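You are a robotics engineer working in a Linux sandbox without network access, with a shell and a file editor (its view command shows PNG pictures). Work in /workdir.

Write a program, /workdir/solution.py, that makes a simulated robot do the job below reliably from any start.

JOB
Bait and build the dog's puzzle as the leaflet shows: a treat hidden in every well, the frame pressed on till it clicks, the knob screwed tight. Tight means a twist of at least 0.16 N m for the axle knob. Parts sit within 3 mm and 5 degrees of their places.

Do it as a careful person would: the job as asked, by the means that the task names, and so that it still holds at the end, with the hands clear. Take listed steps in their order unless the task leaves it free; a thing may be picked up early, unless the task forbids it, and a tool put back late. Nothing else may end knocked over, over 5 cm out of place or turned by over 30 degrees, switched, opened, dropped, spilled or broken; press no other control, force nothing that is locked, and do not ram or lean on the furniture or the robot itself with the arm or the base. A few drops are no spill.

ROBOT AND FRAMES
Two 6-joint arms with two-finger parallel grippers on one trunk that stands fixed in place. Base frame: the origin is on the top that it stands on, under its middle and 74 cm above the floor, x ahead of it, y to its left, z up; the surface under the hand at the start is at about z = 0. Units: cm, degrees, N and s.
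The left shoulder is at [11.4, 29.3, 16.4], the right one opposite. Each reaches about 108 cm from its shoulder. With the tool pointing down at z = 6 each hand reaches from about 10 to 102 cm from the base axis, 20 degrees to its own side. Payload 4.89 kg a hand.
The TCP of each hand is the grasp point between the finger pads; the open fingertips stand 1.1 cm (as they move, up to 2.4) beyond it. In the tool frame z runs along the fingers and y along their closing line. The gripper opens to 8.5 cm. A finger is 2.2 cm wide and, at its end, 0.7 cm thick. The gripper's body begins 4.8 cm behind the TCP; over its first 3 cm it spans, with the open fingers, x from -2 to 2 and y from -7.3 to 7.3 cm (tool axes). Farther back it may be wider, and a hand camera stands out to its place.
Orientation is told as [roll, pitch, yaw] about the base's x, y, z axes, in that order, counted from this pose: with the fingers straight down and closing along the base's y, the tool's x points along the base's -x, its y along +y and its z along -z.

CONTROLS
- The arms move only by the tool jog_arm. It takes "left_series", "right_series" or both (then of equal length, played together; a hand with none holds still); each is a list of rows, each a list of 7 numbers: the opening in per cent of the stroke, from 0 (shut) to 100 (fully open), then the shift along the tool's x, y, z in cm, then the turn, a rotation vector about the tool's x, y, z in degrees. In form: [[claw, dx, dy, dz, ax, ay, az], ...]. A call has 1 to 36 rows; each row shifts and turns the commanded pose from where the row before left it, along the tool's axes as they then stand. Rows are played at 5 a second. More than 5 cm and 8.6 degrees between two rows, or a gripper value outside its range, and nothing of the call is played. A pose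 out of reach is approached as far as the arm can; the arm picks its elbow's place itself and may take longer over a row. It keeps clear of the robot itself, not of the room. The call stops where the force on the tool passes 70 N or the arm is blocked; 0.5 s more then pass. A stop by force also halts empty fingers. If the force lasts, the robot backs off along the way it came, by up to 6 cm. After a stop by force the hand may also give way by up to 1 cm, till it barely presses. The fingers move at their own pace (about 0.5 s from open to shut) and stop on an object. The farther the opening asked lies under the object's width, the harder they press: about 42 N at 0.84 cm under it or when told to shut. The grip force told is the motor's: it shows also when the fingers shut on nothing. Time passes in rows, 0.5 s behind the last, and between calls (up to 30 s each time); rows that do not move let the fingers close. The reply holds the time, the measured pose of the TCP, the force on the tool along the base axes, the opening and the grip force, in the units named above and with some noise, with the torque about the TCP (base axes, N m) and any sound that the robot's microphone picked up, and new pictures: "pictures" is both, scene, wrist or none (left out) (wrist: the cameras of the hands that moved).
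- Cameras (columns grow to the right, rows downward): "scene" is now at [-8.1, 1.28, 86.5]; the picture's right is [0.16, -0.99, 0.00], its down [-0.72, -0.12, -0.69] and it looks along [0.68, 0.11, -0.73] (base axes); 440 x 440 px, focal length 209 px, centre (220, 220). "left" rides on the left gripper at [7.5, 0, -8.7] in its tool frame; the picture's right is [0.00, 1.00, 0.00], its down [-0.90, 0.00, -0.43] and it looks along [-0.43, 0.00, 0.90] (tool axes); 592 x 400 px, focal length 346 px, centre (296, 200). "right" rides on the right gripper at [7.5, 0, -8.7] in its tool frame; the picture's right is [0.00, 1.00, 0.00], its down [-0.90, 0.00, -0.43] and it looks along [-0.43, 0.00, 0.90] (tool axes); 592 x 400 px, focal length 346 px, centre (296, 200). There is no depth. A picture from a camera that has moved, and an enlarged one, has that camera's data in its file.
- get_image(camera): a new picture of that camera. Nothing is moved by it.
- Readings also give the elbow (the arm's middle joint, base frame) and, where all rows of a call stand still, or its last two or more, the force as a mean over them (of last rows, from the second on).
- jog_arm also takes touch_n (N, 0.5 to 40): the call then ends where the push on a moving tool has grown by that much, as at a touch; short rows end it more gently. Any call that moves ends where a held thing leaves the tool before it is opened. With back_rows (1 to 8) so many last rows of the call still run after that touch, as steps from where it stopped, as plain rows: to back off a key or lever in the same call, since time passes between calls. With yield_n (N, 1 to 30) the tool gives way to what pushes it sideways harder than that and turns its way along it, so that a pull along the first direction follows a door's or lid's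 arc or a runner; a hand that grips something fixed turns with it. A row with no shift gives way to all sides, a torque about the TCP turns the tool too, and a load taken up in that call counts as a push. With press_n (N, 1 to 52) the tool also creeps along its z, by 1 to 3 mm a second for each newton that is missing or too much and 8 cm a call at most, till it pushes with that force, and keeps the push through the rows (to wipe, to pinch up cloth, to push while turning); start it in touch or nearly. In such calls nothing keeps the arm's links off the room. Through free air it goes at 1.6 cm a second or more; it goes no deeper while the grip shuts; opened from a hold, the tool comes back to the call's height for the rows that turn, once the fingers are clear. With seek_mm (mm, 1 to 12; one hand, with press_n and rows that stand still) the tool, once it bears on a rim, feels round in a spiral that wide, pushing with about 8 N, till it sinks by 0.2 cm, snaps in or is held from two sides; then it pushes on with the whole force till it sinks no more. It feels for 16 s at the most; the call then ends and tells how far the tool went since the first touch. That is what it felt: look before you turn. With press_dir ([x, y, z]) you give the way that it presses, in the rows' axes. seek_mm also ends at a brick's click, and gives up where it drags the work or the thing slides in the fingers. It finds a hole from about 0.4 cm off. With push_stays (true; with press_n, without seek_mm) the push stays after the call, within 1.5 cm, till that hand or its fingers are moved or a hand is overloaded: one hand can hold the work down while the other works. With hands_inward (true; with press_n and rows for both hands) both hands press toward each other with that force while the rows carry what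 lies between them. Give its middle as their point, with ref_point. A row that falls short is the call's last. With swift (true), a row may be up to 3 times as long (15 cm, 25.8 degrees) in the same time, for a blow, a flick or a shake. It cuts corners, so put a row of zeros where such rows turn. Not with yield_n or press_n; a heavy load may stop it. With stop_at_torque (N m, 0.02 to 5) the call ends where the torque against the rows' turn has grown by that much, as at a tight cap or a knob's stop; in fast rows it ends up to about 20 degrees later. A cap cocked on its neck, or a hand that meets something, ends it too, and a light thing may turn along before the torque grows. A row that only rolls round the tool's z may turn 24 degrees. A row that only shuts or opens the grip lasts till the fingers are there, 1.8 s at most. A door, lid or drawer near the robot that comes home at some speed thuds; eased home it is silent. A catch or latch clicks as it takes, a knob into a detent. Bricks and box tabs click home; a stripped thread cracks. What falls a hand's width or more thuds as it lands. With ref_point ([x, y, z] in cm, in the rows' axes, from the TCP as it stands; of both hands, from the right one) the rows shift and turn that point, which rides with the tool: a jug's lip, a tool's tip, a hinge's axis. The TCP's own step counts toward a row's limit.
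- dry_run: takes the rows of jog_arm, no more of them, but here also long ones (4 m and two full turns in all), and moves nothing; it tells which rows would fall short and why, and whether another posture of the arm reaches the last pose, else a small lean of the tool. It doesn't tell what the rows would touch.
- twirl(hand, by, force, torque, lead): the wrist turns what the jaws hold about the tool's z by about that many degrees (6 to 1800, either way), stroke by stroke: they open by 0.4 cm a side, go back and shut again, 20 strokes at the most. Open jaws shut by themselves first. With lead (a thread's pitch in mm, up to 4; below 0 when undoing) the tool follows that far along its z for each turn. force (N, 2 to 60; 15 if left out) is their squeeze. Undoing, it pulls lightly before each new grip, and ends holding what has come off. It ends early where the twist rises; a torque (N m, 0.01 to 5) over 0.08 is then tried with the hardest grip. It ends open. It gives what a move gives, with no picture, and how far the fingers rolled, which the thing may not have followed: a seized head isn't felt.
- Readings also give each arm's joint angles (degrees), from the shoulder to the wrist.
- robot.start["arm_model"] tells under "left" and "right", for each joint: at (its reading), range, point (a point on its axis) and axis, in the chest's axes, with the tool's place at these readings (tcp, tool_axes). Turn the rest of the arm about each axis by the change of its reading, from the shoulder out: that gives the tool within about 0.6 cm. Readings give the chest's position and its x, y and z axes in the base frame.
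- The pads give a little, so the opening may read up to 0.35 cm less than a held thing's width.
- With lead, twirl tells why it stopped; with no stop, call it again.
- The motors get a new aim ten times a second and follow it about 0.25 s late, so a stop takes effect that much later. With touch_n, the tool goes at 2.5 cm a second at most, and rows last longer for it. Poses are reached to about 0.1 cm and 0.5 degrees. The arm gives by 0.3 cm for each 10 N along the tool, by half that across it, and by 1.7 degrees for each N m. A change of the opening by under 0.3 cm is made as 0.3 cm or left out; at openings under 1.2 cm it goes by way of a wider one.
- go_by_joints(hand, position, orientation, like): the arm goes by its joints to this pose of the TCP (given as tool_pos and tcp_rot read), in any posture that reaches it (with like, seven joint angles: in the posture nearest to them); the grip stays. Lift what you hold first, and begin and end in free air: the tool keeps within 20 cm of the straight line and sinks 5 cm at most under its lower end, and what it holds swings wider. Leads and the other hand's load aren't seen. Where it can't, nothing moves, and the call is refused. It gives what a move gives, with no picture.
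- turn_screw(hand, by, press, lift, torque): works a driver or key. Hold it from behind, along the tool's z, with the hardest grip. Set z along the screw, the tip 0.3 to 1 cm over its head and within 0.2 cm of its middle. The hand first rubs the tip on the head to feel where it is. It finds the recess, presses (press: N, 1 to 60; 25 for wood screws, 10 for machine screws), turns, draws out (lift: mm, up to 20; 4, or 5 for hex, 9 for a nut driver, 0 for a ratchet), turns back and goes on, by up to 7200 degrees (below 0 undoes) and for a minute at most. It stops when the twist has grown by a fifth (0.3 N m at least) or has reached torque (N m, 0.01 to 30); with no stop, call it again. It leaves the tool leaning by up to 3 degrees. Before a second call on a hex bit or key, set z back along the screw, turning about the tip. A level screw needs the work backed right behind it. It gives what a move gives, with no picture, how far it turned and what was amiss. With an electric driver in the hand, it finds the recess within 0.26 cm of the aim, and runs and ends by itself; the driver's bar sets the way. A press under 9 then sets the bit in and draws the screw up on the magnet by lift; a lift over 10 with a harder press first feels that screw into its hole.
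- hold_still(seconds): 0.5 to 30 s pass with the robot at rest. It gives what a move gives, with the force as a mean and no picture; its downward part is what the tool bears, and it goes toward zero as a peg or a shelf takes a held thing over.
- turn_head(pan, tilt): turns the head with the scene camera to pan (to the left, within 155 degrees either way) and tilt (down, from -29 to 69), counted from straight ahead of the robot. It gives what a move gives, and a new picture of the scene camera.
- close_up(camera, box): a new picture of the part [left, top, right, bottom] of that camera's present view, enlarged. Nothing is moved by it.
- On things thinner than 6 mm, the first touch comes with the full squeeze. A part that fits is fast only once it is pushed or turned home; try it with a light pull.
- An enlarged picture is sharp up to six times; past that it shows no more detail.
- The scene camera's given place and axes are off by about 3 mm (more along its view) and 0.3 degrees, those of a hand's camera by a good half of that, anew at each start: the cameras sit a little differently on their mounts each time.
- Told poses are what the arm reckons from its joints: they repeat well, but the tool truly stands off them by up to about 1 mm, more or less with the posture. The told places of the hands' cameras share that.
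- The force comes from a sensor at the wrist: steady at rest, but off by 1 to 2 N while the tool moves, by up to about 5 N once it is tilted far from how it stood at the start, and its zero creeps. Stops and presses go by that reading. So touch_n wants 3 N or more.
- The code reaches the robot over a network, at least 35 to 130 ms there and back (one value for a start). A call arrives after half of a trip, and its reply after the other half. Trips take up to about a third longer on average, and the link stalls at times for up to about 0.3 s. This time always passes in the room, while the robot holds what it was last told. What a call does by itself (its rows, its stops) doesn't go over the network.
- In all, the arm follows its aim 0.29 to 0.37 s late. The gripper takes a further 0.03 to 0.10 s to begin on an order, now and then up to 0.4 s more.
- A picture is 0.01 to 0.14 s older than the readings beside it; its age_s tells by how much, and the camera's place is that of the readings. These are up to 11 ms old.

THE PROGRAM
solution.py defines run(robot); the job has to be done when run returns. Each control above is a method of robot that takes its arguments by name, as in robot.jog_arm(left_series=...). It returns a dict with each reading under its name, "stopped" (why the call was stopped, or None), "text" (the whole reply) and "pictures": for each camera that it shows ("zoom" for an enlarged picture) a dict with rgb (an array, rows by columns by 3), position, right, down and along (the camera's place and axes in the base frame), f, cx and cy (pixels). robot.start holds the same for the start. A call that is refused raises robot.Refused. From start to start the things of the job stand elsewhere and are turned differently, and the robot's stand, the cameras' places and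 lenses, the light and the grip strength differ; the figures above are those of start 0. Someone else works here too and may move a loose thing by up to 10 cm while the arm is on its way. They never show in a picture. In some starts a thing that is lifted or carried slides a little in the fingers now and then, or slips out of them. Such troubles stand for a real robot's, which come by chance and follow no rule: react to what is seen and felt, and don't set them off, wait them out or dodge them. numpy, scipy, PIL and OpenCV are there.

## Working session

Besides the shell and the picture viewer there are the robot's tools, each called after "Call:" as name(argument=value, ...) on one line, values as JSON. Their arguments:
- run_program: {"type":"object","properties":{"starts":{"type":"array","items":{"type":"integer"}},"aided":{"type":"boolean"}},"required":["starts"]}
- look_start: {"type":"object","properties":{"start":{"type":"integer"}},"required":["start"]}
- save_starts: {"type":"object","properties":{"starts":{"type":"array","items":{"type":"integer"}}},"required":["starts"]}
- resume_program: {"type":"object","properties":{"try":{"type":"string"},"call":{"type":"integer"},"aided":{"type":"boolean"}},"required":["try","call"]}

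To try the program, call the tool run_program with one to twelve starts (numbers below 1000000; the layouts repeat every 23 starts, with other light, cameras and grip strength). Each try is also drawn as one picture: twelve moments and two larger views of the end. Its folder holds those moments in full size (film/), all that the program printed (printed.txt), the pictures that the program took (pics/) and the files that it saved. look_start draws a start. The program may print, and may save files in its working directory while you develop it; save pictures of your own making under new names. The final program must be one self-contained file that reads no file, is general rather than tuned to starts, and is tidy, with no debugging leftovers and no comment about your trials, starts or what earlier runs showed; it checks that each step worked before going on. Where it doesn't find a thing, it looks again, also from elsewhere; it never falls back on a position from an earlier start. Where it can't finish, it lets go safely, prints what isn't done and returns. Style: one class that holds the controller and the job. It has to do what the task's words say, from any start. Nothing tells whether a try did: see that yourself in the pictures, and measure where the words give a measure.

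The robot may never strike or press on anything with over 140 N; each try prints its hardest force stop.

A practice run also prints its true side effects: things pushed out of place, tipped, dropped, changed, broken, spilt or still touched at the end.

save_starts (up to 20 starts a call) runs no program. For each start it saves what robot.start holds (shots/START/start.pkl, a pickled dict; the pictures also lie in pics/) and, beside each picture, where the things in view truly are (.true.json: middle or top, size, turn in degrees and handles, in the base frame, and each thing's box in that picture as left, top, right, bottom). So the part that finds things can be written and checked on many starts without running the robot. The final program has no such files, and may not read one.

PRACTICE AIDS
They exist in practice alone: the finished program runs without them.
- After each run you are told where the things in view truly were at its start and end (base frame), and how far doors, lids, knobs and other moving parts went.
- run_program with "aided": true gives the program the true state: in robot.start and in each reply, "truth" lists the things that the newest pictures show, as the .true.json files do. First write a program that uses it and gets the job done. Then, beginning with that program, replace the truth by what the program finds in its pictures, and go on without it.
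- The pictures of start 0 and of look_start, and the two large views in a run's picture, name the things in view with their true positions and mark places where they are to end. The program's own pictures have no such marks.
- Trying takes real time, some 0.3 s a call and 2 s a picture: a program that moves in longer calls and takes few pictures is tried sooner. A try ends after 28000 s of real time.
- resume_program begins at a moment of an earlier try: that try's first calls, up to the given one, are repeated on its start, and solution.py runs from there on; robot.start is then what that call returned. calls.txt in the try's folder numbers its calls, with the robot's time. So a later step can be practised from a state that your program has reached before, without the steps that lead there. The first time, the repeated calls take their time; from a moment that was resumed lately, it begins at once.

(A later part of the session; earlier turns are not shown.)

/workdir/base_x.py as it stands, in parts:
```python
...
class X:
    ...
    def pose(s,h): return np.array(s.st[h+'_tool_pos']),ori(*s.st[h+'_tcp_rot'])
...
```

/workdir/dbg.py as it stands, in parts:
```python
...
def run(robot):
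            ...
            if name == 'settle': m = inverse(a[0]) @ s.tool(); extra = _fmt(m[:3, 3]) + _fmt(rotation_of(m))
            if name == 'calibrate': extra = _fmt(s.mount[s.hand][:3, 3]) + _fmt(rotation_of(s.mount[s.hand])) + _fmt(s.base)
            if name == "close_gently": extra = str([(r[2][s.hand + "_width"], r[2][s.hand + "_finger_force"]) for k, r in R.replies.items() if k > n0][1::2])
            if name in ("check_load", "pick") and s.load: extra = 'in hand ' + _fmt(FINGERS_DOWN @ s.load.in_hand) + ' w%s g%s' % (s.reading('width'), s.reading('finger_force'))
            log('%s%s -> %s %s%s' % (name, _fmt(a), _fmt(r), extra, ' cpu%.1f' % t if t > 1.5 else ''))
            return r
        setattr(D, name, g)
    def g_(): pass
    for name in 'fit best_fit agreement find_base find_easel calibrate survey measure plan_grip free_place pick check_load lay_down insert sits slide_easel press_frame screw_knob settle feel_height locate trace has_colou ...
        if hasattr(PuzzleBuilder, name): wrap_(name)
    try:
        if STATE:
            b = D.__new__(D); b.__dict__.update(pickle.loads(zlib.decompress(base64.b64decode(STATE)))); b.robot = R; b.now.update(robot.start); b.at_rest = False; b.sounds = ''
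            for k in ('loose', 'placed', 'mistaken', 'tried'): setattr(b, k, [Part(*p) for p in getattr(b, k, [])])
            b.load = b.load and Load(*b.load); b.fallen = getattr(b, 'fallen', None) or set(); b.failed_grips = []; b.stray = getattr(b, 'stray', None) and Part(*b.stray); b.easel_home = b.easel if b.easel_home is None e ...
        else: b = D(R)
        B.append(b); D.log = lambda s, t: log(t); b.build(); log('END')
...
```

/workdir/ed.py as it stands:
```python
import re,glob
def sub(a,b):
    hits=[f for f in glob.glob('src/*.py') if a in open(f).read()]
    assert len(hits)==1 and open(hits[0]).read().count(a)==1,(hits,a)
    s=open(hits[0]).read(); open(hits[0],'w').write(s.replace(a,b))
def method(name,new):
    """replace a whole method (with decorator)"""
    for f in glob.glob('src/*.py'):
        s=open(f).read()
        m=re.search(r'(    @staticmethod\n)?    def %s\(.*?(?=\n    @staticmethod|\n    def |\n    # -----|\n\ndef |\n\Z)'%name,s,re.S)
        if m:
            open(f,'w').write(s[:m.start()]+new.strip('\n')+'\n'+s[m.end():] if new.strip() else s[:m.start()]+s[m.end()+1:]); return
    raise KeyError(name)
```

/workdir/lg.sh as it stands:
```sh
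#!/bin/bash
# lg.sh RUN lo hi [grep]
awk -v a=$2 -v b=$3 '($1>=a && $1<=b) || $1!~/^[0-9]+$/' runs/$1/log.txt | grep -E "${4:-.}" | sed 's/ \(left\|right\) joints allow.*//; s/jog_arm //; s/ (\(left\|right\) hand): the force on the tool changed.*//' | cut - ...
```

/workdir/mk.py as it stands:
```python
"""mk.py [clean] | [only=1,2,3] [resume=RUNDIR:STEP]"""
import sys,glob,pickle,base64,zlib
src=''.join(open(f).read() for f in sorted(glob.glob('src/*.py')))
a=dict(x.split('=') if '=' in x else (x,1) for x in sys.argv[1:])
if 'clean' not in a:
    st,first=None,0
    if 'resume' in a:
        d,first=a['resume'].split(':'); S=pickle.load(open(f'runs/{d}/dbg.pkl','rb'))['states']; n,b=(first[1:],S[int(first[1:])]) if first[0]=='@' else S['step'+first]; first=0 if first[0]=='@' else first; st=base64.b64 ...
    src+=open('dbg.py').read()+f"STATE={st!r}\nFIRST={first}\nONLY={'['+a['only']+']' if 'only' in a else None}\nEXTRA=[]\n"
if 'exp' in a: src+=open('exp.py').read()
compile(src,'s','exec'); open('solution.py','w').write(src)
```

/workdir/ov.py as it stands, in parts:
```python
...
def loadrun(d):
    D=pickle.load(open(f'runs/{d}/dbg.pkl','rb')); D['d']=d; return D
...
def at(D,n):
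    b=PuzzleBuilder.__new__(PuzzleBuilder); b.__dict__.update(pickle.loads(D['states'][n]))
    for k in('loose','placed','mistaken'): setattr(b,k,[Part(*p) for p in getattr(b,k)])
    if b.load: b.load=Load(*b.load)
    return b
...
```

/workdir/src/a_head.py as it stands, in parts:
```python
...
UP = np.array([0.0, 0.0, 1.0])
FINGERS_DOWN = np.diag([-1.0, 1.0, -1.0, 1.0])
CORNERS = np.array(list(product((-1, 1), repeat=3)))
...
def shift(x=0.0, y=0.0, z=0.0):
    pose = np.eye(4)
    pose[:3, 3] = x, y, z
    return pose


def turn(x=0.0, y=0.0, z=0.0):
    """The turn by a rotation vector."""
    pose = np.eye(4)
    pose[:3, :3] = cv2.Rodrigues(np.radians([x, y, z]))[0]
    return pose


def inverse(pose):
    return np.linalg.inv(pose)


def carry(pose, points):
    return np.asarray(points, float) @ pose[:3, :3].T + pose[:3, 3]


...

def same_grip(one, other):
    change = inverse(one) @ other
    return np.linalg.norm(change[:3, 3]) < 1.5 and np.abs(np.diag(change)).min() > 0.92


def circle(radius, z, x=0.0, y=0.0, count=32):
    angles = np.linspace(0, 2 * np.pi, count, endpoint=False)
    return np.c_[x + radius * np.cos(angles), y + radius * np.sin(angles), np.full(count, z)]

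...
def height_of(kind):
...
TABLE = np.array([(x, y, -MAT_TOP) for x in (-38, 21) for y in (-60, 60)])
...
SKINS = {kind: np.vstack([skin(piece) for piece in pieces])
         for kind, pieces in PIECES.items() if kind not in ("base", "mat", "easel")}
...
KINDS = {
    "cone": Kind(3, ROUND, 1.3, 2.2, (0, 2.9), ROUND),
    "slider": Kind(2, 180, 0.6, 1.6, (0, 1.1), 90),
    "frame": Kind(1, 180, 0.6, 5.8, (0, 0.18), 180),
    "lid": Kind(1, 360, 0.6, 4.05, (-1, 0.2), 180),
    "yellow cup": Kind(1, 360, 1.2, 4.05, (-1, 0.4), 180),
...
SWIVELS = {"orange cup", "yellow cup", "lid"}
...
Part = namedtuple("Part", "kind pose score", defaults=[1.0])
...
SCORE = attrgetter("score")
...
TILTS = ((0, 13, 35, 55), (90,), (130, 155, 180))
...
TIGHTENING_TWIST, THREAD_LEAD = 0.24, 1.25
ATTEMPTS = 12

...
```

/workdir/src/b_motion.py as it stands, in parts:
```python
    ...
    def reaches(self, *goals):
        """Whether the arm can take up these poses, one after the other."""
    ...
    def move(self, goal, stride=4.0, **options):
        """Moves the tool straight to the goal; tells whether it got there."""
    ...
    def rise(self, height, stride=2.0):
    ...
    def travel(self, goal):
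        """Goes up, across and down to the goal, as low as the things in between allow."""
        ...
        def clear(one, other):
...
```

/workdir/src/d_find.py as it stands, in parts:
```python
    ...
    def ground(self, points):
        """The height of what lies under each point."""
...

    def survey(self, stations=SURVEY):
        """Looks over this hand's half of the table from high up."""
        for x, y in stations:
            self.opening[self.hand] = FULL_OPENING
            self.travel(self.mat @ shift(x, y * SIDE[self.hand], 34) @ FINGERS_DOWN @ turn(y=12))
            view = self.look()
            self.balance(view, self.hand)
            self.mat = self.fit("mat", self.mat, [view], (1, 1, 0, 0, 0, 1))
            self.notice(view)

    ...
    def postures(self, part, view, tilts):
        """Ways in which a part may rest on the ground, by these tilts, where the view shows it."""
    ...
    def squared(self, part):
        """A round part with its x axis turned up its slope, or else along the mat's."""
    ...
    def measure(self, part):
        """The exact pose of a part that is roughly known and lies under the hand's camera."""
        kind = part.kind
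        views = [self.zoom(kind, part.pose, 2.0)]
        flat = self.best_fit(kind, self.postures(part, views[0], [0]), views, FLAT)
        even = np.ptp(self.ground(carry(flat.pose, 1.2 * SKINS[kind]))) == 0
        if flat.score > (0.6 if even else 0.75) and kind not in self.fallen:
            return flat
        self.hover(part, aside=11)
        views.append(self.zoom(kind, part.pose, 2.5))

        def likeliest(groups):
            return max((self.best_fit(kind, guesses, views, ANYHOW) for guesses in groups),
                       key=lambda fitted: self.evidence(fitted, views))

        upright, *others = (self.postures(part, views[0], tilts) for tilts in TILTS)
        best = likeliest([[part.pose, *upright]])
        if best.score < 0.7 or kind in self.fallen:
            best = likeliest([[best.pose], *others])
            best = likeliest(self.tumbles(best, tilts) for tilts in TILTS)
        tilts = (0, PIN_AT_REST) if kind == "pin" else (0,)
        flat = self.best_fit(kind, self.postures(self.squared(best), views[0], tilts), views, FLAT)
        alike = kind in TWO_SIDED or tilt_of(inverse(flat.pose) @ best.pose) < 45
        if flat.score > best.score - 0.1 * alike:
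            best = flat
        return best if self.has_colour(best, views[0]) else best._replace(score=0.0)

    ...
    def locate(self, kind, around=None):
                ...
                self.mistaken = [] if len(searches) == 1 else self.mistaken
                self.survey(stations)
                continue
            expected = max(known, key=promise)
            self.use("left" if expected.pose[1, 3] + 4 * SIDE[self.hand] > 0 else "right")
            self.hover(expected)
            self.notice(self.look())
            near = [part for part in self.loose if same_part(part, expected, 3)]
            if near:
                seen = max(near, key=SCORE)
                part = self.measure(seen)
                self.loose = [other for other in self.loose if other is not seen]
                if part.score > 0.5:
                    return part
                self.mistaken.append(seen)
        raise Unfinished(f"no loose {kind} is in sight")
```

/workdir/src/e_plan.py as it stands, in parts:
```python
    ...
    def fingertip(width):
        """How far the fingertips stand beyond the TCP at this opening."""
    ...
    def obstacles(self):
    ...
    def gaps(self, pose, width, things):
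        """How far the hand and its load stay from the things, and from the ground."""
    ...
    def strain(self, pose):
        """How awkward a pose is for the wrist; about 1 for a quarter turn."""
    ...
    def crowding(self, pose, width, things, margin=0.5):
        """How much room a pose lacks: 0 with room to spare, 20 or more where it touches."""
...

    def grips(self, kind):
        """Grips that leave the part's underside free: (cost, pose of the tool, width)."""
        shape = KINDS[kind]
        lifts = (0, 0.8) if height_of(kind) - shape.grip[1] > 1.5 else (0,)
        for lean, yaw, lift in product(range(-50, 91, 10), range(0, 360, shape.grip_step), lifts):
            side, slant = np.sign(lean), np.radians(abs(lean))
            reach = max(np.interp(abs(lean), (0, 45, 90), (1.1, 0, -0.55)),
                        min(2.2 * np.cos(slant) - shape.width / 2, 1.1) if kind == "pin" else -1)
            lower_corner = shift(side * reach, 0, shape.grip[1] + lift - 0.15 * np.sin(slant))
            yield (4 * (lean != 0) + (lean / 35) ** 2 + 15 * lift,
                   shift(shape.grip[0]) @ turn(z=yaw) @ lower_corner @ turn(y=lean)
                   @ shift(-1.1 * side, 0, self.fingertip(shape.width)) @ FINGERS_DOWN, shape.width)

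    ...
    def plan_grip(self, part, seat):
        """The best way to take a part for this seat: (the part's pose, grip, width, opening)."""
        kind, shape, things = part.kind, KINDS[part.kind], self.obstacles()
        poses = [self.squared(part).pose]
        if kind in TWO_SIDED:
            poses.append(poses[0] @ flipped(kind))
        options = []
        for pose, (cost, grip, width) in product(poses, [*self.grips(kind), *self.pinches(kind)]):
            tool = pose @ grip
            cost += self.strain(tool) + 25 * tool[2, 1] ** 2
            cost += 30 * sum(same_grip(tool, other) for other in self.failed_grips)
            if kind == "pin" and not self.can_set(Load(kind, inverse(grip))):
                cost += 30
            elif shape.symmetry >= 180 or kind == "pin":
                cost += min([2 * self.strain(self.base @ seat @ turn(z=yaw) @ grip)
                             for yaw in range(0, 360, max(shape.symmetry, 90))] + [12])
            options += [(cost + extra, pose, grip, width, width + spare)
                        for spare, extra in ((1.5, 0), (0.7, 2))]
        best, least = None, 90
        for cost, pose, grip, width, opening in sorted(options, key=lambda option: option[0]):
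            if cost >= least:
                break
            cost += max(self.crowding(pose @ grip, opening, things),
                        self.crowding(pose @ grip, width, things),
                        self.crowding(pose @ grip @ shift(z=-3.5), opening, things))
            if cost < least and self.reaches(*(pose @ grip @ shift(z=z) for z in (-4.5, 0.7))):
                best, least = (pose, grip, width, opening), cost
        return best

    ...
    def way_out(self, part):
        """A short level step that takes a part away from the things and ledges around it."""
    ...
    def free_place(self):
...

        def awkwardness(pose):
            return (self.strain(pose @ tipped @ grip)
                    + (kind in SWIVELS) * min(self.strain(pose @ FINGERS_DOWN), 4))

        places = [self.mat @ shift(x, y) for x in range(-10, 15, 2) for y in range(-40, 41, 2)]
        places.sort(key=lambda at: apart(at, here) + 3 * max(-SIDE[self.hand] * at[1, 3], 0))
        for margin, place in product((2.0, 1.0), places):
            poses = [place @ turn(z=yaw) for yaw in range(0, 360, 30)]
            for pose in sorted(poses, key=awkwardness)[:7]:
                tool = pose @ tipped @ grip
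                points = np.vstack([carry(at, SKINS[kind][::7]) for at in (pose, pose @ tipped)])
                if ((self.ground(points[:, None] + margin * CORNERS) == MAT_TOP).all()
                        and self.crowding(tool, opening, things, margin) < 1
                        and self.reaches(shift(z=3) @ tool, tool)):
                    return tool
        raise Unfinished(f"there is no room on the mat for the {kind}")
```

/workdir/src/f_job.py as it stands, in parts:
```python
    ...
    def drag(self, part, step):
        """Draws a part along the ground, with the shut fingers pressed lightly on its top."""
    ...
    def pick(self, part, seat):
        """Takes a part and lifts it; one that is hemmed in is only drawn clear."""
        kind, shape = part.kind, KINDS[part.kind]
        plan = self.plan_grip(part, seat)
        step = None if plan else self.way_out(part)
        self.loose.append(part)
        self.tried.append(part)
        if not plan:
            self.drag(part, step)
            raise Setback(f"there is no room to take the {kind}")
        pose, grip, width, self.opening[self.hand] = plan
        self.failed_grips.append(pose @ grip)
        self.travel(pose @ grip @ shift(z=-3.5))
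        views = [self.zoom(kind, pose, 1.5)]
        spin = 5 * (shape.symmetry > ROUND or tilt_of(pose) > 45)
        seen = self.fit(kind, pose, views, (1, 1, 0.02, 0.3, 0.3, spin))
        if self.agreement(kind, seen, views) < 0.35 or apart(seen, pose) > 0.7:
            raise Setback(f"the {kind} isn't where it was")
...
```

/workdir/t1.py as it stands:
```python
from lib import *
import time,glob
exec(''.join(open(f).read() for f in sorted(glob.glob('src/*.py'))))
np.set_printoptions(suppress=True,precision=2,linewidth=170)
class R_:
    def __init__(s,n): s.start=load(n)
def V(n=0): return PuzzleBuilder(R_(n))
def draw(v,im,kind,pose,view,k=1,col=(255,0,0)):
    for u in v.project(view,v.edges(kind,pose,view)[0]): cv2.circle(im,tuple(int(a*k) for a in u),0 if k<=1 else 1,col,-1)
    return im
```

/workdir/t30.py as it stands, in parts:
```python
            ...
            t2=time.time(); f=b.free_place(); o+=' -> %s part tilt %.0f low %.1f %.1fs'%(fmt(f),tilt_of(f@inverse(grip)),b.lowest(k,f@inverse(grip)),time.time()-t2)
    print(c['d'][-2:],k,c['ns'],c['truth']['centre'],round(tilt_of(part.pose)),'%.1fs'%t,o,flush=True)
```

View /workdir/pics/z1.png

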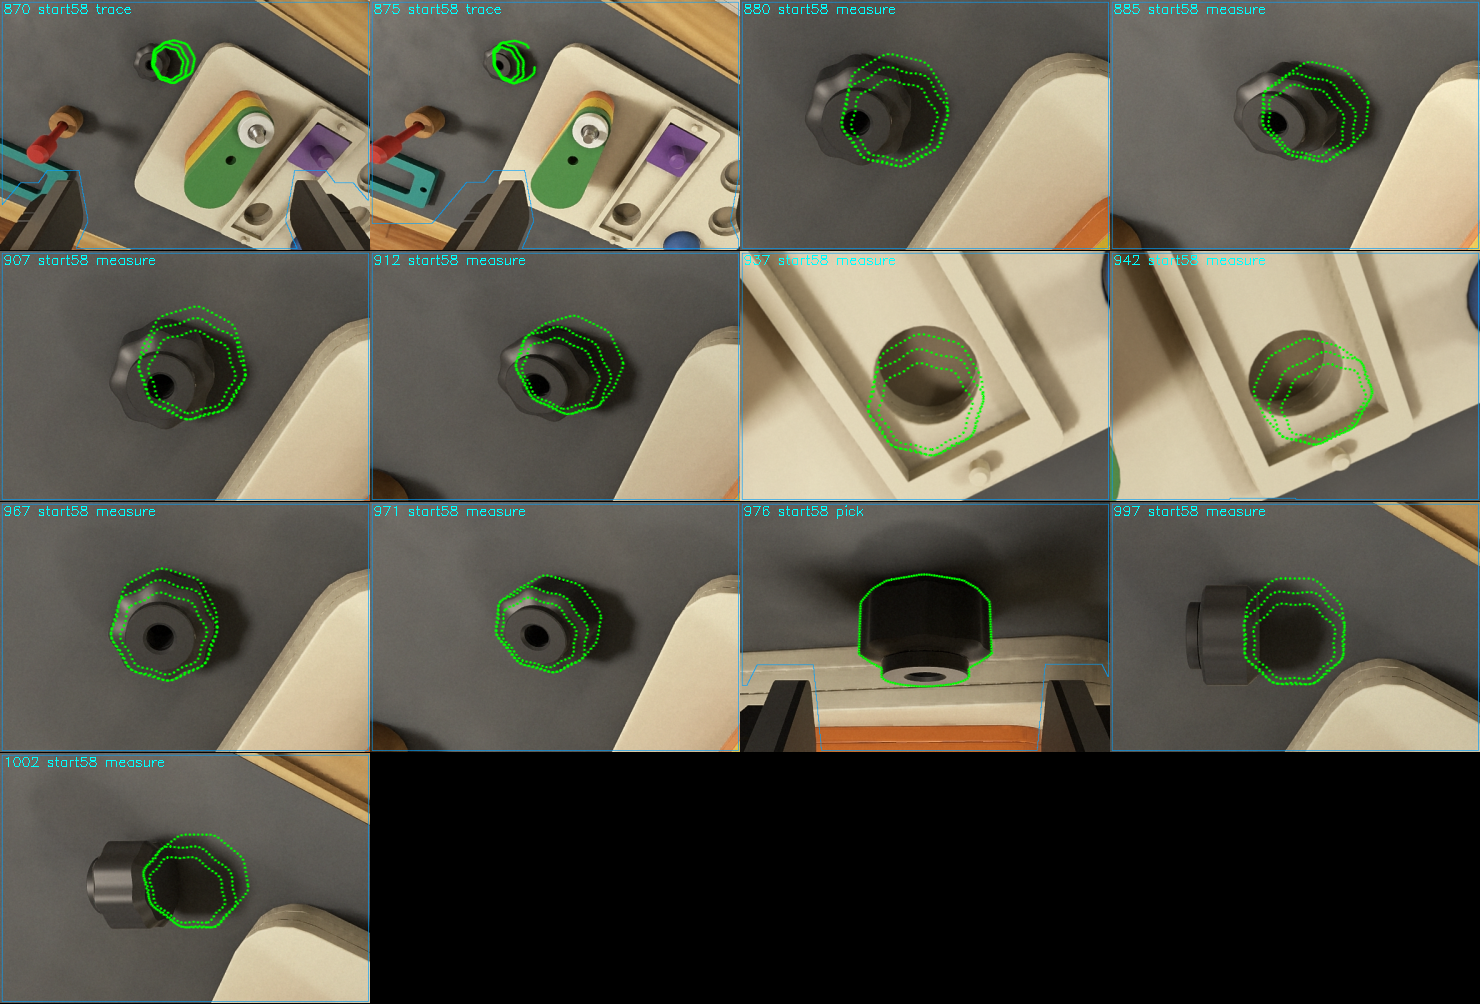

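```bash
cd /workdir && python3 mkfall.py 024_start54 024_start57 024_start58 | awk '{k=$1$3$4$(NF-7)$(NF-6); if(!(k in s)){s[k]=1;print}}' | cut -c1-150 | head -50; cat > t33.py <<'E'
from ov import *
D=loadrun('024_start54')
for n in (67,72,73,101,102):
    if n in D['states']:
        b=at(D,n); print(n,'; '.join('%s %.1f %.1f %.2f' % (p.kind[:3], *p.pose[:2, 3], p.score) for p in b.loose))
E
python3 t33.py; W=200 ./lg.sh 024_start54 60 90; cat t29.py
```

```text
024_start54 trace treat (138, 143) [56.9, 28.9, 1.6] 0 got [58.63 20.94  3.14] 53
024_start54 measure treat (149, 154) [51.8, 33.1, 1.6] 0 got [51.68 33.08  1.57] 0
024_start54 measure treat (177, 182) [67.2, 27.7, 1.6] 0 got [67.66 27.71  1.56] 0
024_start54 trace slider (250, 255) [47.7, 21.7, 4.6] 0 got [47.76 21.78  4.5 ] 8
024_start54 measure slider (260, 265) [47.7, 21.7, 4.6] 0 got [47.83 21.71  4.59] 0
024_start54 trace slider (286, 291) [47.7, 21.7, 4.6] 0 got [47.83 21.71  2.49] 180
024_start54 measure slider (296, 301) [47.7, 21.7, 4.6] 0 got [48.14 21.72  4.57] 0
024_start54 trace cone (368, 373) [48.8, 27.5, 2.7] 108 got [51.76 20.63  8.28] 5
024_start54 measure cone (379, 384) [33.9, 41.5, 2.8] 16 got [34.71 41.73  2.3 ] 0
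024_start54 measure cone (390, 395) [48.8, 27.5, 2.7] 108 got [49.48 26.26  3.29] 0
024_start54 measure cone (429, 434) [49.7, 28.7, 3.3] 0 got [49.56 28.66  3.31] 0
024_start54 measure orange cup (492, 498) [39.7, -35.9, 1.9] 10 got [ 40.01 -36.33   1.02] 0
024_start54 trace yellow cup (606, 611) [47.0, -10.3, 2.5] 16 got [ 46.8  -10.15   2.62] 16
024_start54 trace yellow cup (643, 648) [47.1, -9.9, 2.0] 0 got [46.95 -9.81  1.98] 2
024_start54 measure yellow cup (653, 658) [47.1, -9.9, 2.0] 0 got [46.95 -9.84  2.  ] 0
024_start54 trace ring (1167, 1172) [45.5, -6.5, 3.6] 0 got [45.63 -6.44  3.57] 4
024_start54 measure ring (1177, 1182) [45.5, -6.5, 3.6] 0 got [45.68 -6.41  3.61] 0
024_start54 trace ring (1238, 1243) [44.9, -1.0, 5.6] 0 got [44.86 -1.04  5.63] 14
024_start54 measure ring (1248, 1253) [44.9, -1.0, 5.6] 0 got [45.44 -0.59  3.6 ] 0
024_start54 measure ring (1289, 1294) [63.0, -5.5, 1.4] 0 got [63.13 -5.41  1.39] 0
024_start54 trace ring (1346, 1351) [44.9, -1.0, 5.6] 0 got [44.88 -1.07  5.64] 11
024_start54 measure ring (1356, 1361) [44.9, -1.0, 5.6] 0 got [45.47 -0.62  3.61] 0
024_start54 measure ring (1397, 1402) [63.0, -5.6, 1.4] 0 got [63.21 -5.52  1.37] 0
024_start54 trace ring (1454, 1459) [44.9, -1.1, 5.6] 0 got [44.93 -1.14  5.7 ] 4
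024_start54 measure ring (1464, 1469) [44.9, -1.1, 5.6] 0 got [45.51 -0.68  3.61] 0
024_start54 measure ring (1505, 1510) [63.1, -5.7, 1.4] 0 got [63.2  -5.61  1.4 ] 0
024_start54 trace ring (1562, 1567) [44.8, -1.1, 5.6] 0 got [44.88 -1.12  5.6 ] 4
024_start54 measure ring (1572, 1577) [44.8, -1.1, 5.6] 0 got [45.41 -0.67  3.59] 0
024_start54 measure ring (1640, 1645) [44.8, -1.1, 5.6] 0 got [56.68 16.2   3.6 ] 0
024_start54 measure knob (1653, 1658) [54.2, -34.6, 2.1] 0 got [ 54.79 -34.94   1.15] 0
024_start54 trace knob (1678, 1683) [46.2, -7.2, 4.2] 8 got [46.37 -7.04  4.1 ] 10
024_start54 measure knob (1688, 1693) [46.2, -7.2, 4.2] 8 got [47.22 -6.76  2.11] 0
024_start54 trace knob (1703, 1708) [44.5, -7.5, 4.1] 10 got [44.71 -7.49  3.87] 9
024_start54 measure knob (1713, 1718) [44.5, -7.5, 4.1] 10 got [45.36 -7.11  2.11] 0
024_start54 measure knob (1742, 1747) [44.2, -21.9, 2.1] 0 got [ 44.36 -21.86   2.08] 0
024_start54 measure knob (1763, 1768) [44.2, -21.9, 2.1] 0 got [54.53  8.44  4.29] 0
024_start54 measure knob (1827, 1832) [44.2, -21.9, 2.1] 0 got [54.51  7.95  4.29] 0
024_start54 trace pin (1892, 1897) [54.9, -11.9, 1.7] 85 got [49.47 -8.22  6.67] 10
024_start54 measure pin (1911, 1916) [54.9, -11.9, 1.7] 85 got [ 55.01 -11.81   1.72] 85
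024_start54 measure pin (1952, 1957) [55.0, -11.9, 1.7] 85 got [ 54.89 -11.85   1.72] 85
024_start54 measure pin (2004, 2008) [55.0, -11.9, 1.7] 85 got [ 54.97 -11.84   1.71] 85
024_start54 measure pin (2047, 2052) [55.1, -12.0, 1.7] 85 got [ 55.13 -11.98   1.7 ] 85
024_start54 measure pin (2091, 2096) [55.2, -12.0, 1.7] 85 got [ 55.14 -11.96   1.72] 85
024_start54 measure pin (2134, 2139) [55.2, -12.0, 1.7] 85 got [ 55.18 -11.99   1.79] 85
024_start54 measure pin (2178, 2183) [55.2, -12.0, 1.7] 85 got [ 55.25 -11.93   1.72] 85
024_start54 measure pin (2222, 2227) [55.2, -12.0, 1.7] 85 got [ 55.19 -11.95   1.79] 85
024_start54 measure pin (2266, 2270) [55.2, -12.0, 1.7] 85 got [ 55.19 -11.95   1.78] 85
024_start54 measure pin (2305, 2310) [55.2, -12.0, 1.7] 85 got [ 55.2  -11.94   1.76] 85
024_start54 measure pin (2349, 2353) [55.2, -12.0, 1.7] 85 got [ 55.22 -11.94   1.8 ] 85
024_start57 trace treat (116, 121) [56.8, 27.3, 3.8] 0 got [56.94 27.42  3.68] 1
67 con 34.4 41.5 0.92; con 40.7 31.5 0.88; con 54.5 49.1 0.74; sli 50.8 42.1 0.89; sli 42.8 49.5 0.88; ora 72.1 56.0 0.23; tre 67.4 28.7 0.80; tre 64.4 41.0 0.78; tre 62.8 48.7 0.77; tre 53.4 28.4 0.75; tre 63.7 35.1 0.74; tre 34.1 48.8 0.73; tre 52.1 33.8 0.71; tre 41.4 39.8 0.68
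72 con 34.4 41.5 0.92; con 40.3 30.9 0.83; con 54.4 48.5 0.71; sli 50.3 41.8 0.89; sli 42.4 49.2 0.86; fra 65.4 -20.2 0.24; lid 44.8 -13.8 0.85; ora 72.6 33.1 0.24; pin 55.1 -11.8 0.40; tre 41.0 39.5 0.79; tre 62.4 48.8 0.78; tre 64.4 41.0 0.78; tre 67.0 28.1 0.76; tre 63.6 34.8 0.75; tre 34.0 48.2 0.74; tre 51.6 33.2 0.72; tre 52.9 27.8 0.70; rin 55.0 52.2 0.42; kno 65.1 -15.2 0.21
73 con 34.4 41.5 0.92; con 40.3 30.9 0.83; con 54.4 47.5 0.71; sli 50.7 41.5 0.87; sli 42.4 49.2 0.86; fra 65.4 -20.2 0.24; lid 44.8 -13.8 0.85; pin 55.1 -11.8 0.40; tre 63.6 34.5 0.85; tre 67.3 28.1 0.83; tre 51.6 33.2 0.81; tre 62.7 48.5 0.80; tre 41.0 39.5 0.79; tre 53.3 27.8 0.78; tre 64.4 41.0 0.78; tre 34.0 48.2 0.74; rin 55.0 52.2 0.42; kno 52.6 27.8 0.23
101 con 34.4 41.5 0.92; con 40.3 30.9 0.83; con 54.4 47.5 0.71; sli 50.7 41.5 0.87; sli 42.4 49.2 0.86; fra 65.4 -20.2 0.24; lid 44.8 -13.8 0.85; pin 55.1 -11.8 0.40; tre 63.6 34.5 0.85; tre 67.3 28.1 0.83; tre 51.6 33.2 0.81; tre 62.7 48.5 0.80; tre 41.0 39.5 0.79; tre 64.4 41.0 0.78; tre 34.0 48.2 0.74; rin 55.0 52.2 0.42; kno 52.6 27.8 0.23; tre 58.0 30.2 1.00
102 con 34.4 41.5 0.92; con 40.3 30.9 0.83; con 54.4 47.8 0.80; sli 50.7 41.5 0.93; sli 42.4 49.2 0.86; fra 65.4 -20.2 0.24; lid 44.8 -13.8 0.85; ora 72.0 29.4 0.21; pin 55.1 -11.8 0.40; tre 67.3 28.1 0.84; tre 64.0 34.5 0.82; tre 62.7 48.5 0.82; tre 58.0 30.2 0.80; tre 41.0 39.5 0.79; tre 52.0 32.8 0.79; tre 64.4 41.0 0.78; tre 34.0 48.2 0.74; rin 55.0 52.2 0.42; kno 57.6 30.2 0.31
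  63   84.8   fit(mat <54.33 7.86 1.00 y0.1 t0.0> (V63)) -> <53.96 8.09 1.00 y-0.2 t0.0> 
  67   90.0   fit(mat <53.96 8.09 1.00 y-0.2 t0.0> (V67)) -> <53.87 8.17 1.00 y-0.2 t0.0> 
  67   90.0  survey(((-12 30) (-2 12))) -> None con 34.4 41.5 0.92; con 40.3 30.9 0.83; con 54.4 48.5 0.71; sli 50.3 41.8 0.89; sli 42.4 49.2 0.86; fra 65.4 -20.2 0.24; lid 44.8 -13.8 0.85; ora 72.6 3
  73   95.3   best_fit(treat  (V73)) -> (treat <53.17 27.80 0.99 y-0.1 t0.0> 0.96) 
  73   95.3  measure((treat <53.28 27.84 1.00 y-0.2 t0.0> 0.78)) -> (treat <53.17 27.80 0.99 y-0.1 t0.0> 0.96) 
  73   95.3 locate(treat) -> (treat <53.17 27.80 0.99 y-0.1 t0.0> 0.96)  cpu4.4
  76   95.3  plan_grip(treat) -> (<53.17 27.80 0.99 y-0.2 t0.0> <0.79 0.00 2.76 y0.0 t40.0> 2.60 4.10)  cpu3.4
  80  104.4  fit(treat <53.17 27.80 0.99 y-0.2 t0.0> (V80)) -> <53.13 27.75 0.97 y-0.2 t0.1> 
  80  104.4  agreement(treat) -> 0.92 
  82  105.4  * {'touch_n': 5} pos[53.98, 27.73, 3.73] rot[0.0, 40.1, -0.1] F[0.4, -0.3, -0.3] T[0.08, 0.07, -0.04] w4.08 g0.1 
  88  115.4  close_gently(2.60) -> None [(2.56, 1.5), (2.56, 1.0), (2.56, 2.4)]
  89  116.9 pick(treat) -> None in hand <1.13 0.02 -2.65 y-0.1 t40.0> w2.56 g2.5 cpu3.4
  89  116.9  insert !! the treat is askew in the fingers
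  89  116.9 STEP !! Setback('the treat is askew in the fingers')
  90  116.9  free_place() -> <58.80 30.13 3.75 y-0.1 t40.0> 
from fall import *
seen={}; ims=[]
for c in cases(sys.argv[1]):
    if len(c['ns'])<2 or not c['truth']: continue
    key=(c['kind'],c['who'],tuple(np.round(c['truth']['centre'])))
    seen[key]=seen.get(key,0)+1
    if seen[key]>2 : continue
    if len(sys.argv)>2 and c['kind'] not in sys.argv[2:]: continue
    b,vs=opened(c); k=c['kind']; t=time.time()
    seed=Part(k,c['pose']) if c['who']=='trace' else Part(k,c['seed']) if 'seed' in c else min((p for p in b.loose if p.kind==k),key=lambda p:apart(p.pose,c['pose']))
    q=list(vs); b.zoom=lambda *a:q.pop(0); b.hover=lambda *a,**k:None; b.fallen={k}
    sc=[]; bf=b.best_fit
    def f(*a): r=bf(*a); sc.append(r.score); return r
    b.best_fit=f
    r=b.measure(seed); e=err(c,r.pose); bad=e[0]>.45 or e[1]>8
    print(c['d'][-2:],c['who'],k,c['ns'],c['truth']['tilt'],'seed %.1f'%err(c,seed.pose)[0],'new %.2f %.0f'%e,np.array(sc),b.has_colour(r,vs[0]),'%.1fs'%(time.time()-t),'BAD'*int(bad))
    if bad and b.has_colour(r,vs[0]): ims+=[show(b,v,k,r.pose,'%s %d'%(c['d'],n)) for v,n in zip(vs,c['ns'])]
if ims: montage(ims[:24],4)
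```

```bash
cd /workdir && cat > p6.py <<'E'
from ed import *
method('way_out','''
    def plan_push(self, part):
        """How to push a part away from the things and ledges around it: (start, end)."""
        points, things = carry(part.pose, SKINS[part.kind]), self.obstacles()
        floor, neighbours = np.median(self.ground(points)), KDTree(things)

        def tightness(step):
            moved = points[::7] + step
            around = moved[:, None] + 1.5 * CORNERS
            on_mat = carry(inverse(self.mat), around)[..., :2]
            off_table = ((on_mat < TABLE[0, :2]) | (on_mat > TABLE[-1, :2])).any(-1)
            return ((self.ground(around) != floor).mean() + 5 * (self.ground(moved) > floor).mean()
                    + 3 * off_table.mean() + 2 * np.exp(-neighbours.query(moved)[0]).mean())

        options = []
        for way in range(0, 360, 15):
            step = PUSH * turn(z=way)[:3, 0]
            cost = 100 * (tightness(step / 2) + tightness(step))
            for slant, yaw in product((-30, 0, 30), (0, 180)):
                ahead = turn(z=way + slant)[:3, 0]
                rear = points[points @ ahead < (points @ ahead).min() + 0.15].mean(0)
                start = (shift(*rear - 1.4 * ahead + (self.fingertip(0) - 0.2) * UP)
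                         @ turn(z=way + slant + yaw) @ FINGERS_DOWN)
                ends = start, shift(*step) @ start
                trouble = sum(self.crowding(end, 0, things) for end in ends) + self.strain(start)
                options.append((cost + trouble + 30 * self.failures(start), ends))
        return min(options, key=lambda option: option[0])[1]
''')
method('drag','''
    def push(self, start, end):
        """Pushes a part along the ground with the shut fingers."""
        self.failed_grips.append(start)
        self.opening[self.hand] = 0.1
        self.travel(shift(z=3) @ start)
        if self.move(start, 0.3, touch_n=4):
            self.move(end, 0.3, touch_n=4)
        self.rise(3.0)
''')
sub('''        step = None if plan else self.way_out(part)
''','''        way_out = None if plan else self.plan_push(part)
''')
sub('''            self.drag(part, step)
''','''            self.push(*way_out)
''')
sub('''hemmed in is only drawn clear."""
        kind, shape = part.kind, KINDS[part.kind]
''','''hemmed in is only pushed clear."""
        kind, shape = part.kind, KINDS[part.kind]
        self.forget_shadows(part)
''')
sub('''30 * sum(same_grip(tool, other) for other in self.failed_grips)''','''30 * self.failures(tool)''')
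sub('''    def grips(self, kind):''','''    def failures(self, pose):
        """How often the hand has come back empty from about this pose."""
        changes = [inverse(pose) @ other for other in self.failed_grips]
        return sum(np.linalg.norm(change[:3, 3]) < 1.5 and np.abs(np.diag(change)).min() > 0.92
                   for change in changes)

    def grips(self, kind):''')
sub('''def same_grip(one, other):
    change = inverse(one) @ other
    return np.linalg.norm(change[:3, 3]) < 1.5 and np.abs(np.diag(change)).min() > 0.92


''','')
sub('((1.5, 0), (0.7, 2))','((1.5, 0), (0.7, 2), (0.3, 14))')
sub('ATTEMPTS = 12','PUSH = 3.5\nATTEMPTS = 12')
sub('''    def survey(self''','''    def forget_shadows(self, part):
        """Drops the faint spots that lie too close to a measured part to be parts themselves."""
        outline = carry(part.pose, SKINS[part.kind])[:, :2]
        self.loose = [other for other in self.loose if other.score > 0.45
                      or np.linalg.norm(outline - other.pose[:2, 3], axis=1).min() > 1.3]

    def survey(self''')
sub('''        upright, *others = (self.postures(part, views[0], tilts) for tilts in TILTS)
        best = likeliest([[part.pose, *upright]])
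        if best.score < 0.7 or kind in self.fallen:
            best = likeliest([[best.pose], *others])
''','''        upright, *others = ([*self.postures(part, views[0], tilts)] for tilts in TILTS)
        best = likeliest([[part.pose, *upright]])
        if best.score < 0.7 or kind in self.fallen:
            best = likeliest([[best.pose], *others])
            if best.score < 0.55 and kind in self.fallen:
                beside = ([shift(*step) @ pose for step in circle(1.7, 0, count=6) for pose in poses]
                          for poses in (upright, *others))
                best = likeliest([[best.pose], *beside])
''')
sub('''            if near:
                seen = max(near, key=SCORE)
''','''            if near or kind in self.fallen:
                seen = max(near, key=SCORE, default=expected)
''')
sub('''        def awkwardness(pose):
            return (self.strain(pose @ tipped @ grip)
                    + (kind in SWIVELS) * min(self.strain(pose @ FINGERS_DOWN), 4))
''','''        def next_grip(pose):
            if kind == "pin":
                return self.squared(Part(kind, pose @ tipped)).pose @ self.grip(kind, 50)
            return min((pose @ self.grip(kind, yaw=yaw)
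                        for yaw in range(0, 360, max(KINDS[kind].symmetry, 90))), key=self.strain)

        def awkwardness(pose):
            return self.strain(pose @ tipped @ grip) + min(self.strain(next_grip(pose)), 8)
''')
sub('''                        and self.reaches(shift(z=3) @ tool, tool)):''','''                        and self.gaps(next_grip(pose), opening, things)[0] > 0.3
                        and self.reaches(shift(z=3) @ tool, tool, next_grip(pose))):''')
method('grips','''
    def grip(self, kind, lean=0, yaw=0, lift=0):
        """The tool's pose on a part, with the lower corner of the fingertips at the grip's height."""
        shape, side, slant = KINDS[kind], np.sign(lean), np.radians(abs(lean))
        reach = max(np.interp(abs(lean), (0, 45, 90), (1.1, 0, -0.55)),
                    min(2.2 * np.cos(slant) - shape.width / 2, 1.1) if kind == "pin" else -1)
        corner = shift(side * reach, 0, shape.grip[1] + lift - 0.15 * np.sin(slant))
        return (shift(shape.grip[0]) @ turn(z=yaw) @ corner @ turn(y=lean)
                @ shift(-1.1 * side, 0, self.fingertip(shape.width)) @ FINGERS_DOWN)

    def grips(self, kind):
        """Grips that leave the part's underside free: (cost, pose of the tool, width)."""
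        shape = KINDS[kind]
        lifts = (0, 0.8) if height_of(kind) - shape.grip[1] > 1.5 else (0,)
        for lean, yaw, lift in product(range(-50, 91, 10), range(0, 360, shape.grip_step), lifts):
            yield (4 * (lean != 0) + (lean / 35) ** 2 + 15 * lift,
                   self.grip(kind, lean, yaw, lift), shape.width)
''')
E
python3 p6.py; sed -i 's/inspect drag/inspect push/' dbg.py; python3 mk.py; sed -i "s/^    print(c\['d'\]\[-2:\],k/    if not plan or len(sys.argv)>2: b.load=None; t2=time.time(); s_,e_=b.plan_push(part); o+=' PUSH %s %s crowd %.0f %.1fs'%(fmt(s_),fmt(e_),b.crowding(s_,0,b.obstacles()),time.time()-t2)\n&/" t30.py; (timeout 560 python3 t30.py '024*' push > /tmp/a.txt 2>&1 &) ; timeout 560 python3 t29.py '024_start58' knob; cat /tmp/a.txt
```

```text
58 trace knob (870, 875) 180 seed 3.4 new 0.09 0 [0.38 0.48 0.48 0.5  0.49 0.5  0.63 0.57 0.7  0.7  0.55 0.5  0.55] True 18.0s 
54 treat (73,) [53.0, 27.8, 1.6] 0 5.5s tool <54.0 27.8 3.7 y-0 t40> rel 40 w 2.6 4.1 roll 0 crowd 7 -> <58.7 30.1 3.8 y-0 t40> part tilt 0 low 1.0 0.3s PUSH <53.7 30.4 3.7 y75 t0> <54.7 27.0 3.7 y75 t0> crowd 20 0.4s
54 slider (218,) [50.8, 41.7, 2.4] 0 0.1s tool <50.9 41.7 4.5 y3 t0> rel 0 w 1.6 3.1 roll 0 crowd 0 PUSH <47.3 42.5 3.5 y-0 t0> <50.3 40.8 3.5 y-0 t0> crowd 0 0.5s
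54 cone (336,) [40.4, 31.2, 3.3] 0 0.1s tool <40.5 31.2 6.3 y-0 t0> rel 0 w 2.2 3.7 roll 0 crowd 0 PUSH <37.5 33.0 3.8 y-30 t0> <39.3 30.0 3.8 y-30 t0> crowd 0 0.4sTraceback (most recent call last):
  File "/workdir/t29.py", line 10, in <module>
    seed=Part(k,c['pose']) if c['who']=='trace' else Part(k,c['seed']) if 'seed' in c else min((p for p in b.loose if p.kind==k),key=lambda p:apart(p.pose,c['pose']))
                                                                                           ~~~^^^^^^^^^^^^^^^^^^^^^^^^^^^^^^^^^^^^^^^^^^^^^^^^^^^^^^^^^^^^^^^^^^^^^^^^
ValueError: min() iterable argument is empty
```

```bash
cd /workdir && sed -i "s/key=lambda p:apart(p.pose,c\['pose'\]))/key=lambda p:apart(p.pose,c['pose']),default=Part(k,c['pose']))/" t29.py; timeout 500 python3 t29.py '024_start58' knob; sleep 30; cat /tmp/a.txt | cut -c1-260
```

```text
58 trace knob (870, 875) 180 seed 3.4 new 0.09 0 [0.38 0.48 0.48 0.5  0.49 0.5  0.63 0.57 0.7  0.7  0.55 0.5  0.55] True 19.4s 
58 measure knob (880, 885) 180 seed 1.2 new 0.08 0 [0.38 0.35 0.51 0.44 0.39 0.58 0.39 0.45 0.71 0.71 0.44 0.44 0.46] True 22.9s 
58 measure knob (907, 912) 180 seed 0.8 new 0.64 83 [0.35 0.39 0.39 0.44 0.36 0.42 0.4  0.43 0.44 0.44 0.41 0.37 0.33] True 24.5s BAD
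58 measure knob (997, 1002) 90 seed 2.3 new 0.11 1 [0.31 0.38 0.4  0.37 0.35 0.39 0.43 0.7  0.7  0.7  0.44 0.58 0.35] True 24.9s 
58 measure knob (1017, 1022) 90 seed 22.7 new 22.25 1 [0.25 0.33 0.33 0.28 0.31 0.35 0.31 0.34 0.37 0.33 0.3  0.27 0.21] False 22.7s BAD
54 treat (73,) [53.0, 27.8, 1.6] 0 5.5s tool <54.0 27.8 3.7 y-0 t40> rel 40 w 2.6 4.1 roll 0 crowd 7 -> <58.7 30.1 3.8 y-0 t40> part tilt 0 low 1.0 0.3s PUSH <53.7 30.4 3.7 y75 t0> <54.7 27.0 3.7 y75 t0> crowd 20 0.4s
54 slider (218,) [50.8, 41.7, 2.4] 0 0.1s tool <50.9 41.7 4.5 y3 t0> rel 0 w 1.6 3.1 roll 0 crowd 0 PUSH <47.3 42.5 3.5 y-0 t0> <50.3 40.8 3.5 y-0 t0> crowd 0 0.5s
54 cone (336,) [40.4, 31.2, 3.3] 0 0.1s tool <40.5 31.2 6.3 y-0 t0> rel 0 w 2.2 3.7 roll 0 crowd 0 PUSH <37.5 33.0 3.8 y-30 t0> <39.3 30.0 3.8 y-30 t0> crowd 0 0.4s
54 cone (379, 384) [33.9, 41.5, 2.8] 16 0.1s tool <33.2 41.6 5.5 y1 t16> rel 0 w 2.2 3.7 roll 0 crowd 0 PUSH <35.5 45.0 3.2 y75 t0> <33.0 42.5 3.2 y75 t0> crowd 0 0.3s
54 cone (390, 395) [48.8, 27.5, 2.7] 109 0.1s tool <48.9 29.5 3.9 y-89 t19> rel 90 w 2.2 3.7 roll 0 crowd 0 -> <49.9 27.5 6.4 y90 t55> part tilt 35 low 1.0 0.1s PUSH <52.5 25.0 5.4 y-15 t0> <49.1 24.1 5.4 y-15 t0> crowd 0 0.4s
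54 orange cup (492, 498) [39.7, -35.9, 1.9] 10 0.1s tool <39.3 -37.4 3.1 y-113 t10> rel 0 w 4.0 5.5 roll -3 crowd 0 PUSH <39.1 -42.3 3.8 y-75 t0> <40.0 -39.0 3.8 y-75 t0> crowd 0 0.4s
54 orange cup (538,) [65.1, -1.3, 2.0] 0 0.1s tool <65.2 -2.6 3.6 y91 t0> rel 0 w 4.0 5.5 roll -0 crowd 0 PUSH <63.2 -7.2 4.2 y45 t0> <64.1 -3.8 4.2 y45 t0> crowd 0 0.4s
54 yellow cup (574,) [38.9, -22.9, 2.0] 0 0.1s tool <37.7 -23.2 3.6 y17 t0> rel 0 w 4.0 5.5 roll 0 crowd 0 PUSH <32.7 -25.4 4.3 y30 t0> <35.8 -23.6 4.3 y30 t0> crowd 0 0.5s
54 yellow cup (606, 611) [47.0, -10.3, 2.5] 16 2.1s  PUSH <40.4 -10.0 4.7 y0 t0> <43.9 -10.0 4.7 y0 t0> crowd 0 0.7s
54 lid (1002,) [43.8, -14.5, 1.5] 0 2.0s  PUSH <38.6 -11.9 3.7 y-60 t0> <38.6 -15.4 3.7 y-60 t0> crowd 0 0.6s
54 ring (1134,) [48.1, -25.3, 1.4] 0 5.6s tool <48.2 -25.3 3.5 y-14 t0> rel 0 w 2.8 4.3 roll 0 crowd 3 PUSH <48.2 -28.1 3.6 y90 t0> <49.9 -25.0 3.6 y90 t0> crowd 19 1.0s
54 knob (1653, 1658) [54.2, -34.6, 2.1] 1 0.1s tool <54.4 -34.6 3.6 y13 t1> rel 0 w 3.2 4.8 roll 0 crowd 0 PUSH <52.8 -32.1 4.4 y-60 t0> <52.8 -35.6 4.4 y-60 t0> crowd 0 0.3s
54 knob (1678, 1683) [46.2, -7.2, 4.2] 10 0.2s tool <46.3 -7.0 5.9 y105 t11> rel 20 w 3.2 4.8 roll -3 crowd 0 -> <46.5 -21.2 3.9 y76 t20> part tilt 0 low 1.0 1.3s PUSH <49.0 -5.6 6.3 y30 t0> <47.2 -8.6 6.3 y30 t0> crowd 0 0.7s
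54 pin (1849,) [55.5, -15.5, 5.1] 0 0.3s tool <55.6 -15.5 9.6 y31 t0> rel 0 w 1.8 3.3 roll 0 crowd 0 PUSH <57.6 -14.4 10.1 y30 t0> <55.8 -17.4 10.1 y30 t0> crowd 0 0.3s
54 pin (1911, 1916) [54.9, -11.9, 1.7] 85 3.8s  PUSH <58.4 -8.4 3.6 y-0 t0> <55.4 -10.1 3.6 y-0 t0> crowd 0 0.6s
57 slider (251, 256) [47.3, 31.5, 2.3] 126 0.3s tool <47.5 31.5 3.9 y-85 t36> rel 90 w 4.8 6.3 roll 0 crowd 0 -> <47.8 33.4 3.3 y30 t55> part tilt 35 low 1.0 0.0s PUSH <43.7 31.1 5.8 y0 t0> <46.8 32.9 5.8 y0 t0> crowd 0 0.5s
58 treat (138, 143) [61.9, 11.2, 1.6] 0 0.1s tool <61.8 11.2 3.7 y-15 t0> rel 0 w 2.6 4.1 roll -0 crowd 0 PUSH <61.8 8.6 3.7 y-90 t0> <63.6 11.6 3.7 y-90 t0> crowd 0 0.3s
58 treat (175, 180) [63.1, 11.9, 1.6] 1 0.1s tool <63.0 11.9 3.6 y-15 t1> rel 0 w 2.6 4.1 roll -0 crowd 0 PUSH <61.7 14.2 3.7 y-60 t0> <64.7 12.4 3.7 y-60 t0> crowd 0 0.3s
58 slider (270, 275) [40.5, 25.8, 2.3] 126 2.0s  PUSH <44.5 25.5 4.3 y15 t0> <41.1 24.6 4.3 y15 t0> crowd 63 0.5s
58 slider (334, 339) [40.0, 24.2, 2.3] 126 1.3s tool <40.5 23.2 4.7 y-58 t6> rel 120 w 4.8 6.3 roll -1 crowd 18 -> <58.8 26.6 3.7 y-90 t55> part tilt 65 low 1.0 1.3s PUSH <43.6 25.3 5.0 y30 t0> <40.1 25.3 5.0 y30 t0> crowd 35 0.5s
```

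```bash
cd /workdir && awk 'length>100{print FILENAME": "FNR": "$0}' src/*.py; python3 - <<'E'
from ed import *
sub('''                beside = ([shift(*step) @ pose for step in circle(1.7, 0, count=6) for pose in poses]
''','''                beside = ([shift(*by) @ pose for by in circle(1.7, 0, count=6) for pose in poses]
''')
sub('''The tool's pose on a part, with the lower corner of the fingertips at the grip's height.''','''The tool's pose on a part, with the fingertips' lower corner at the grip's height.''')
E
python3 mk.py
```

```text
src/d_find.py: 263:                 beside = ([shift(*step) @ pose for step in circle(1.7, 0, count=6) for pose in poses]
src/e_plan.py: 80:         """The tool's pose on a part, with the lower corner of the fingertips at the grip's height."""
```

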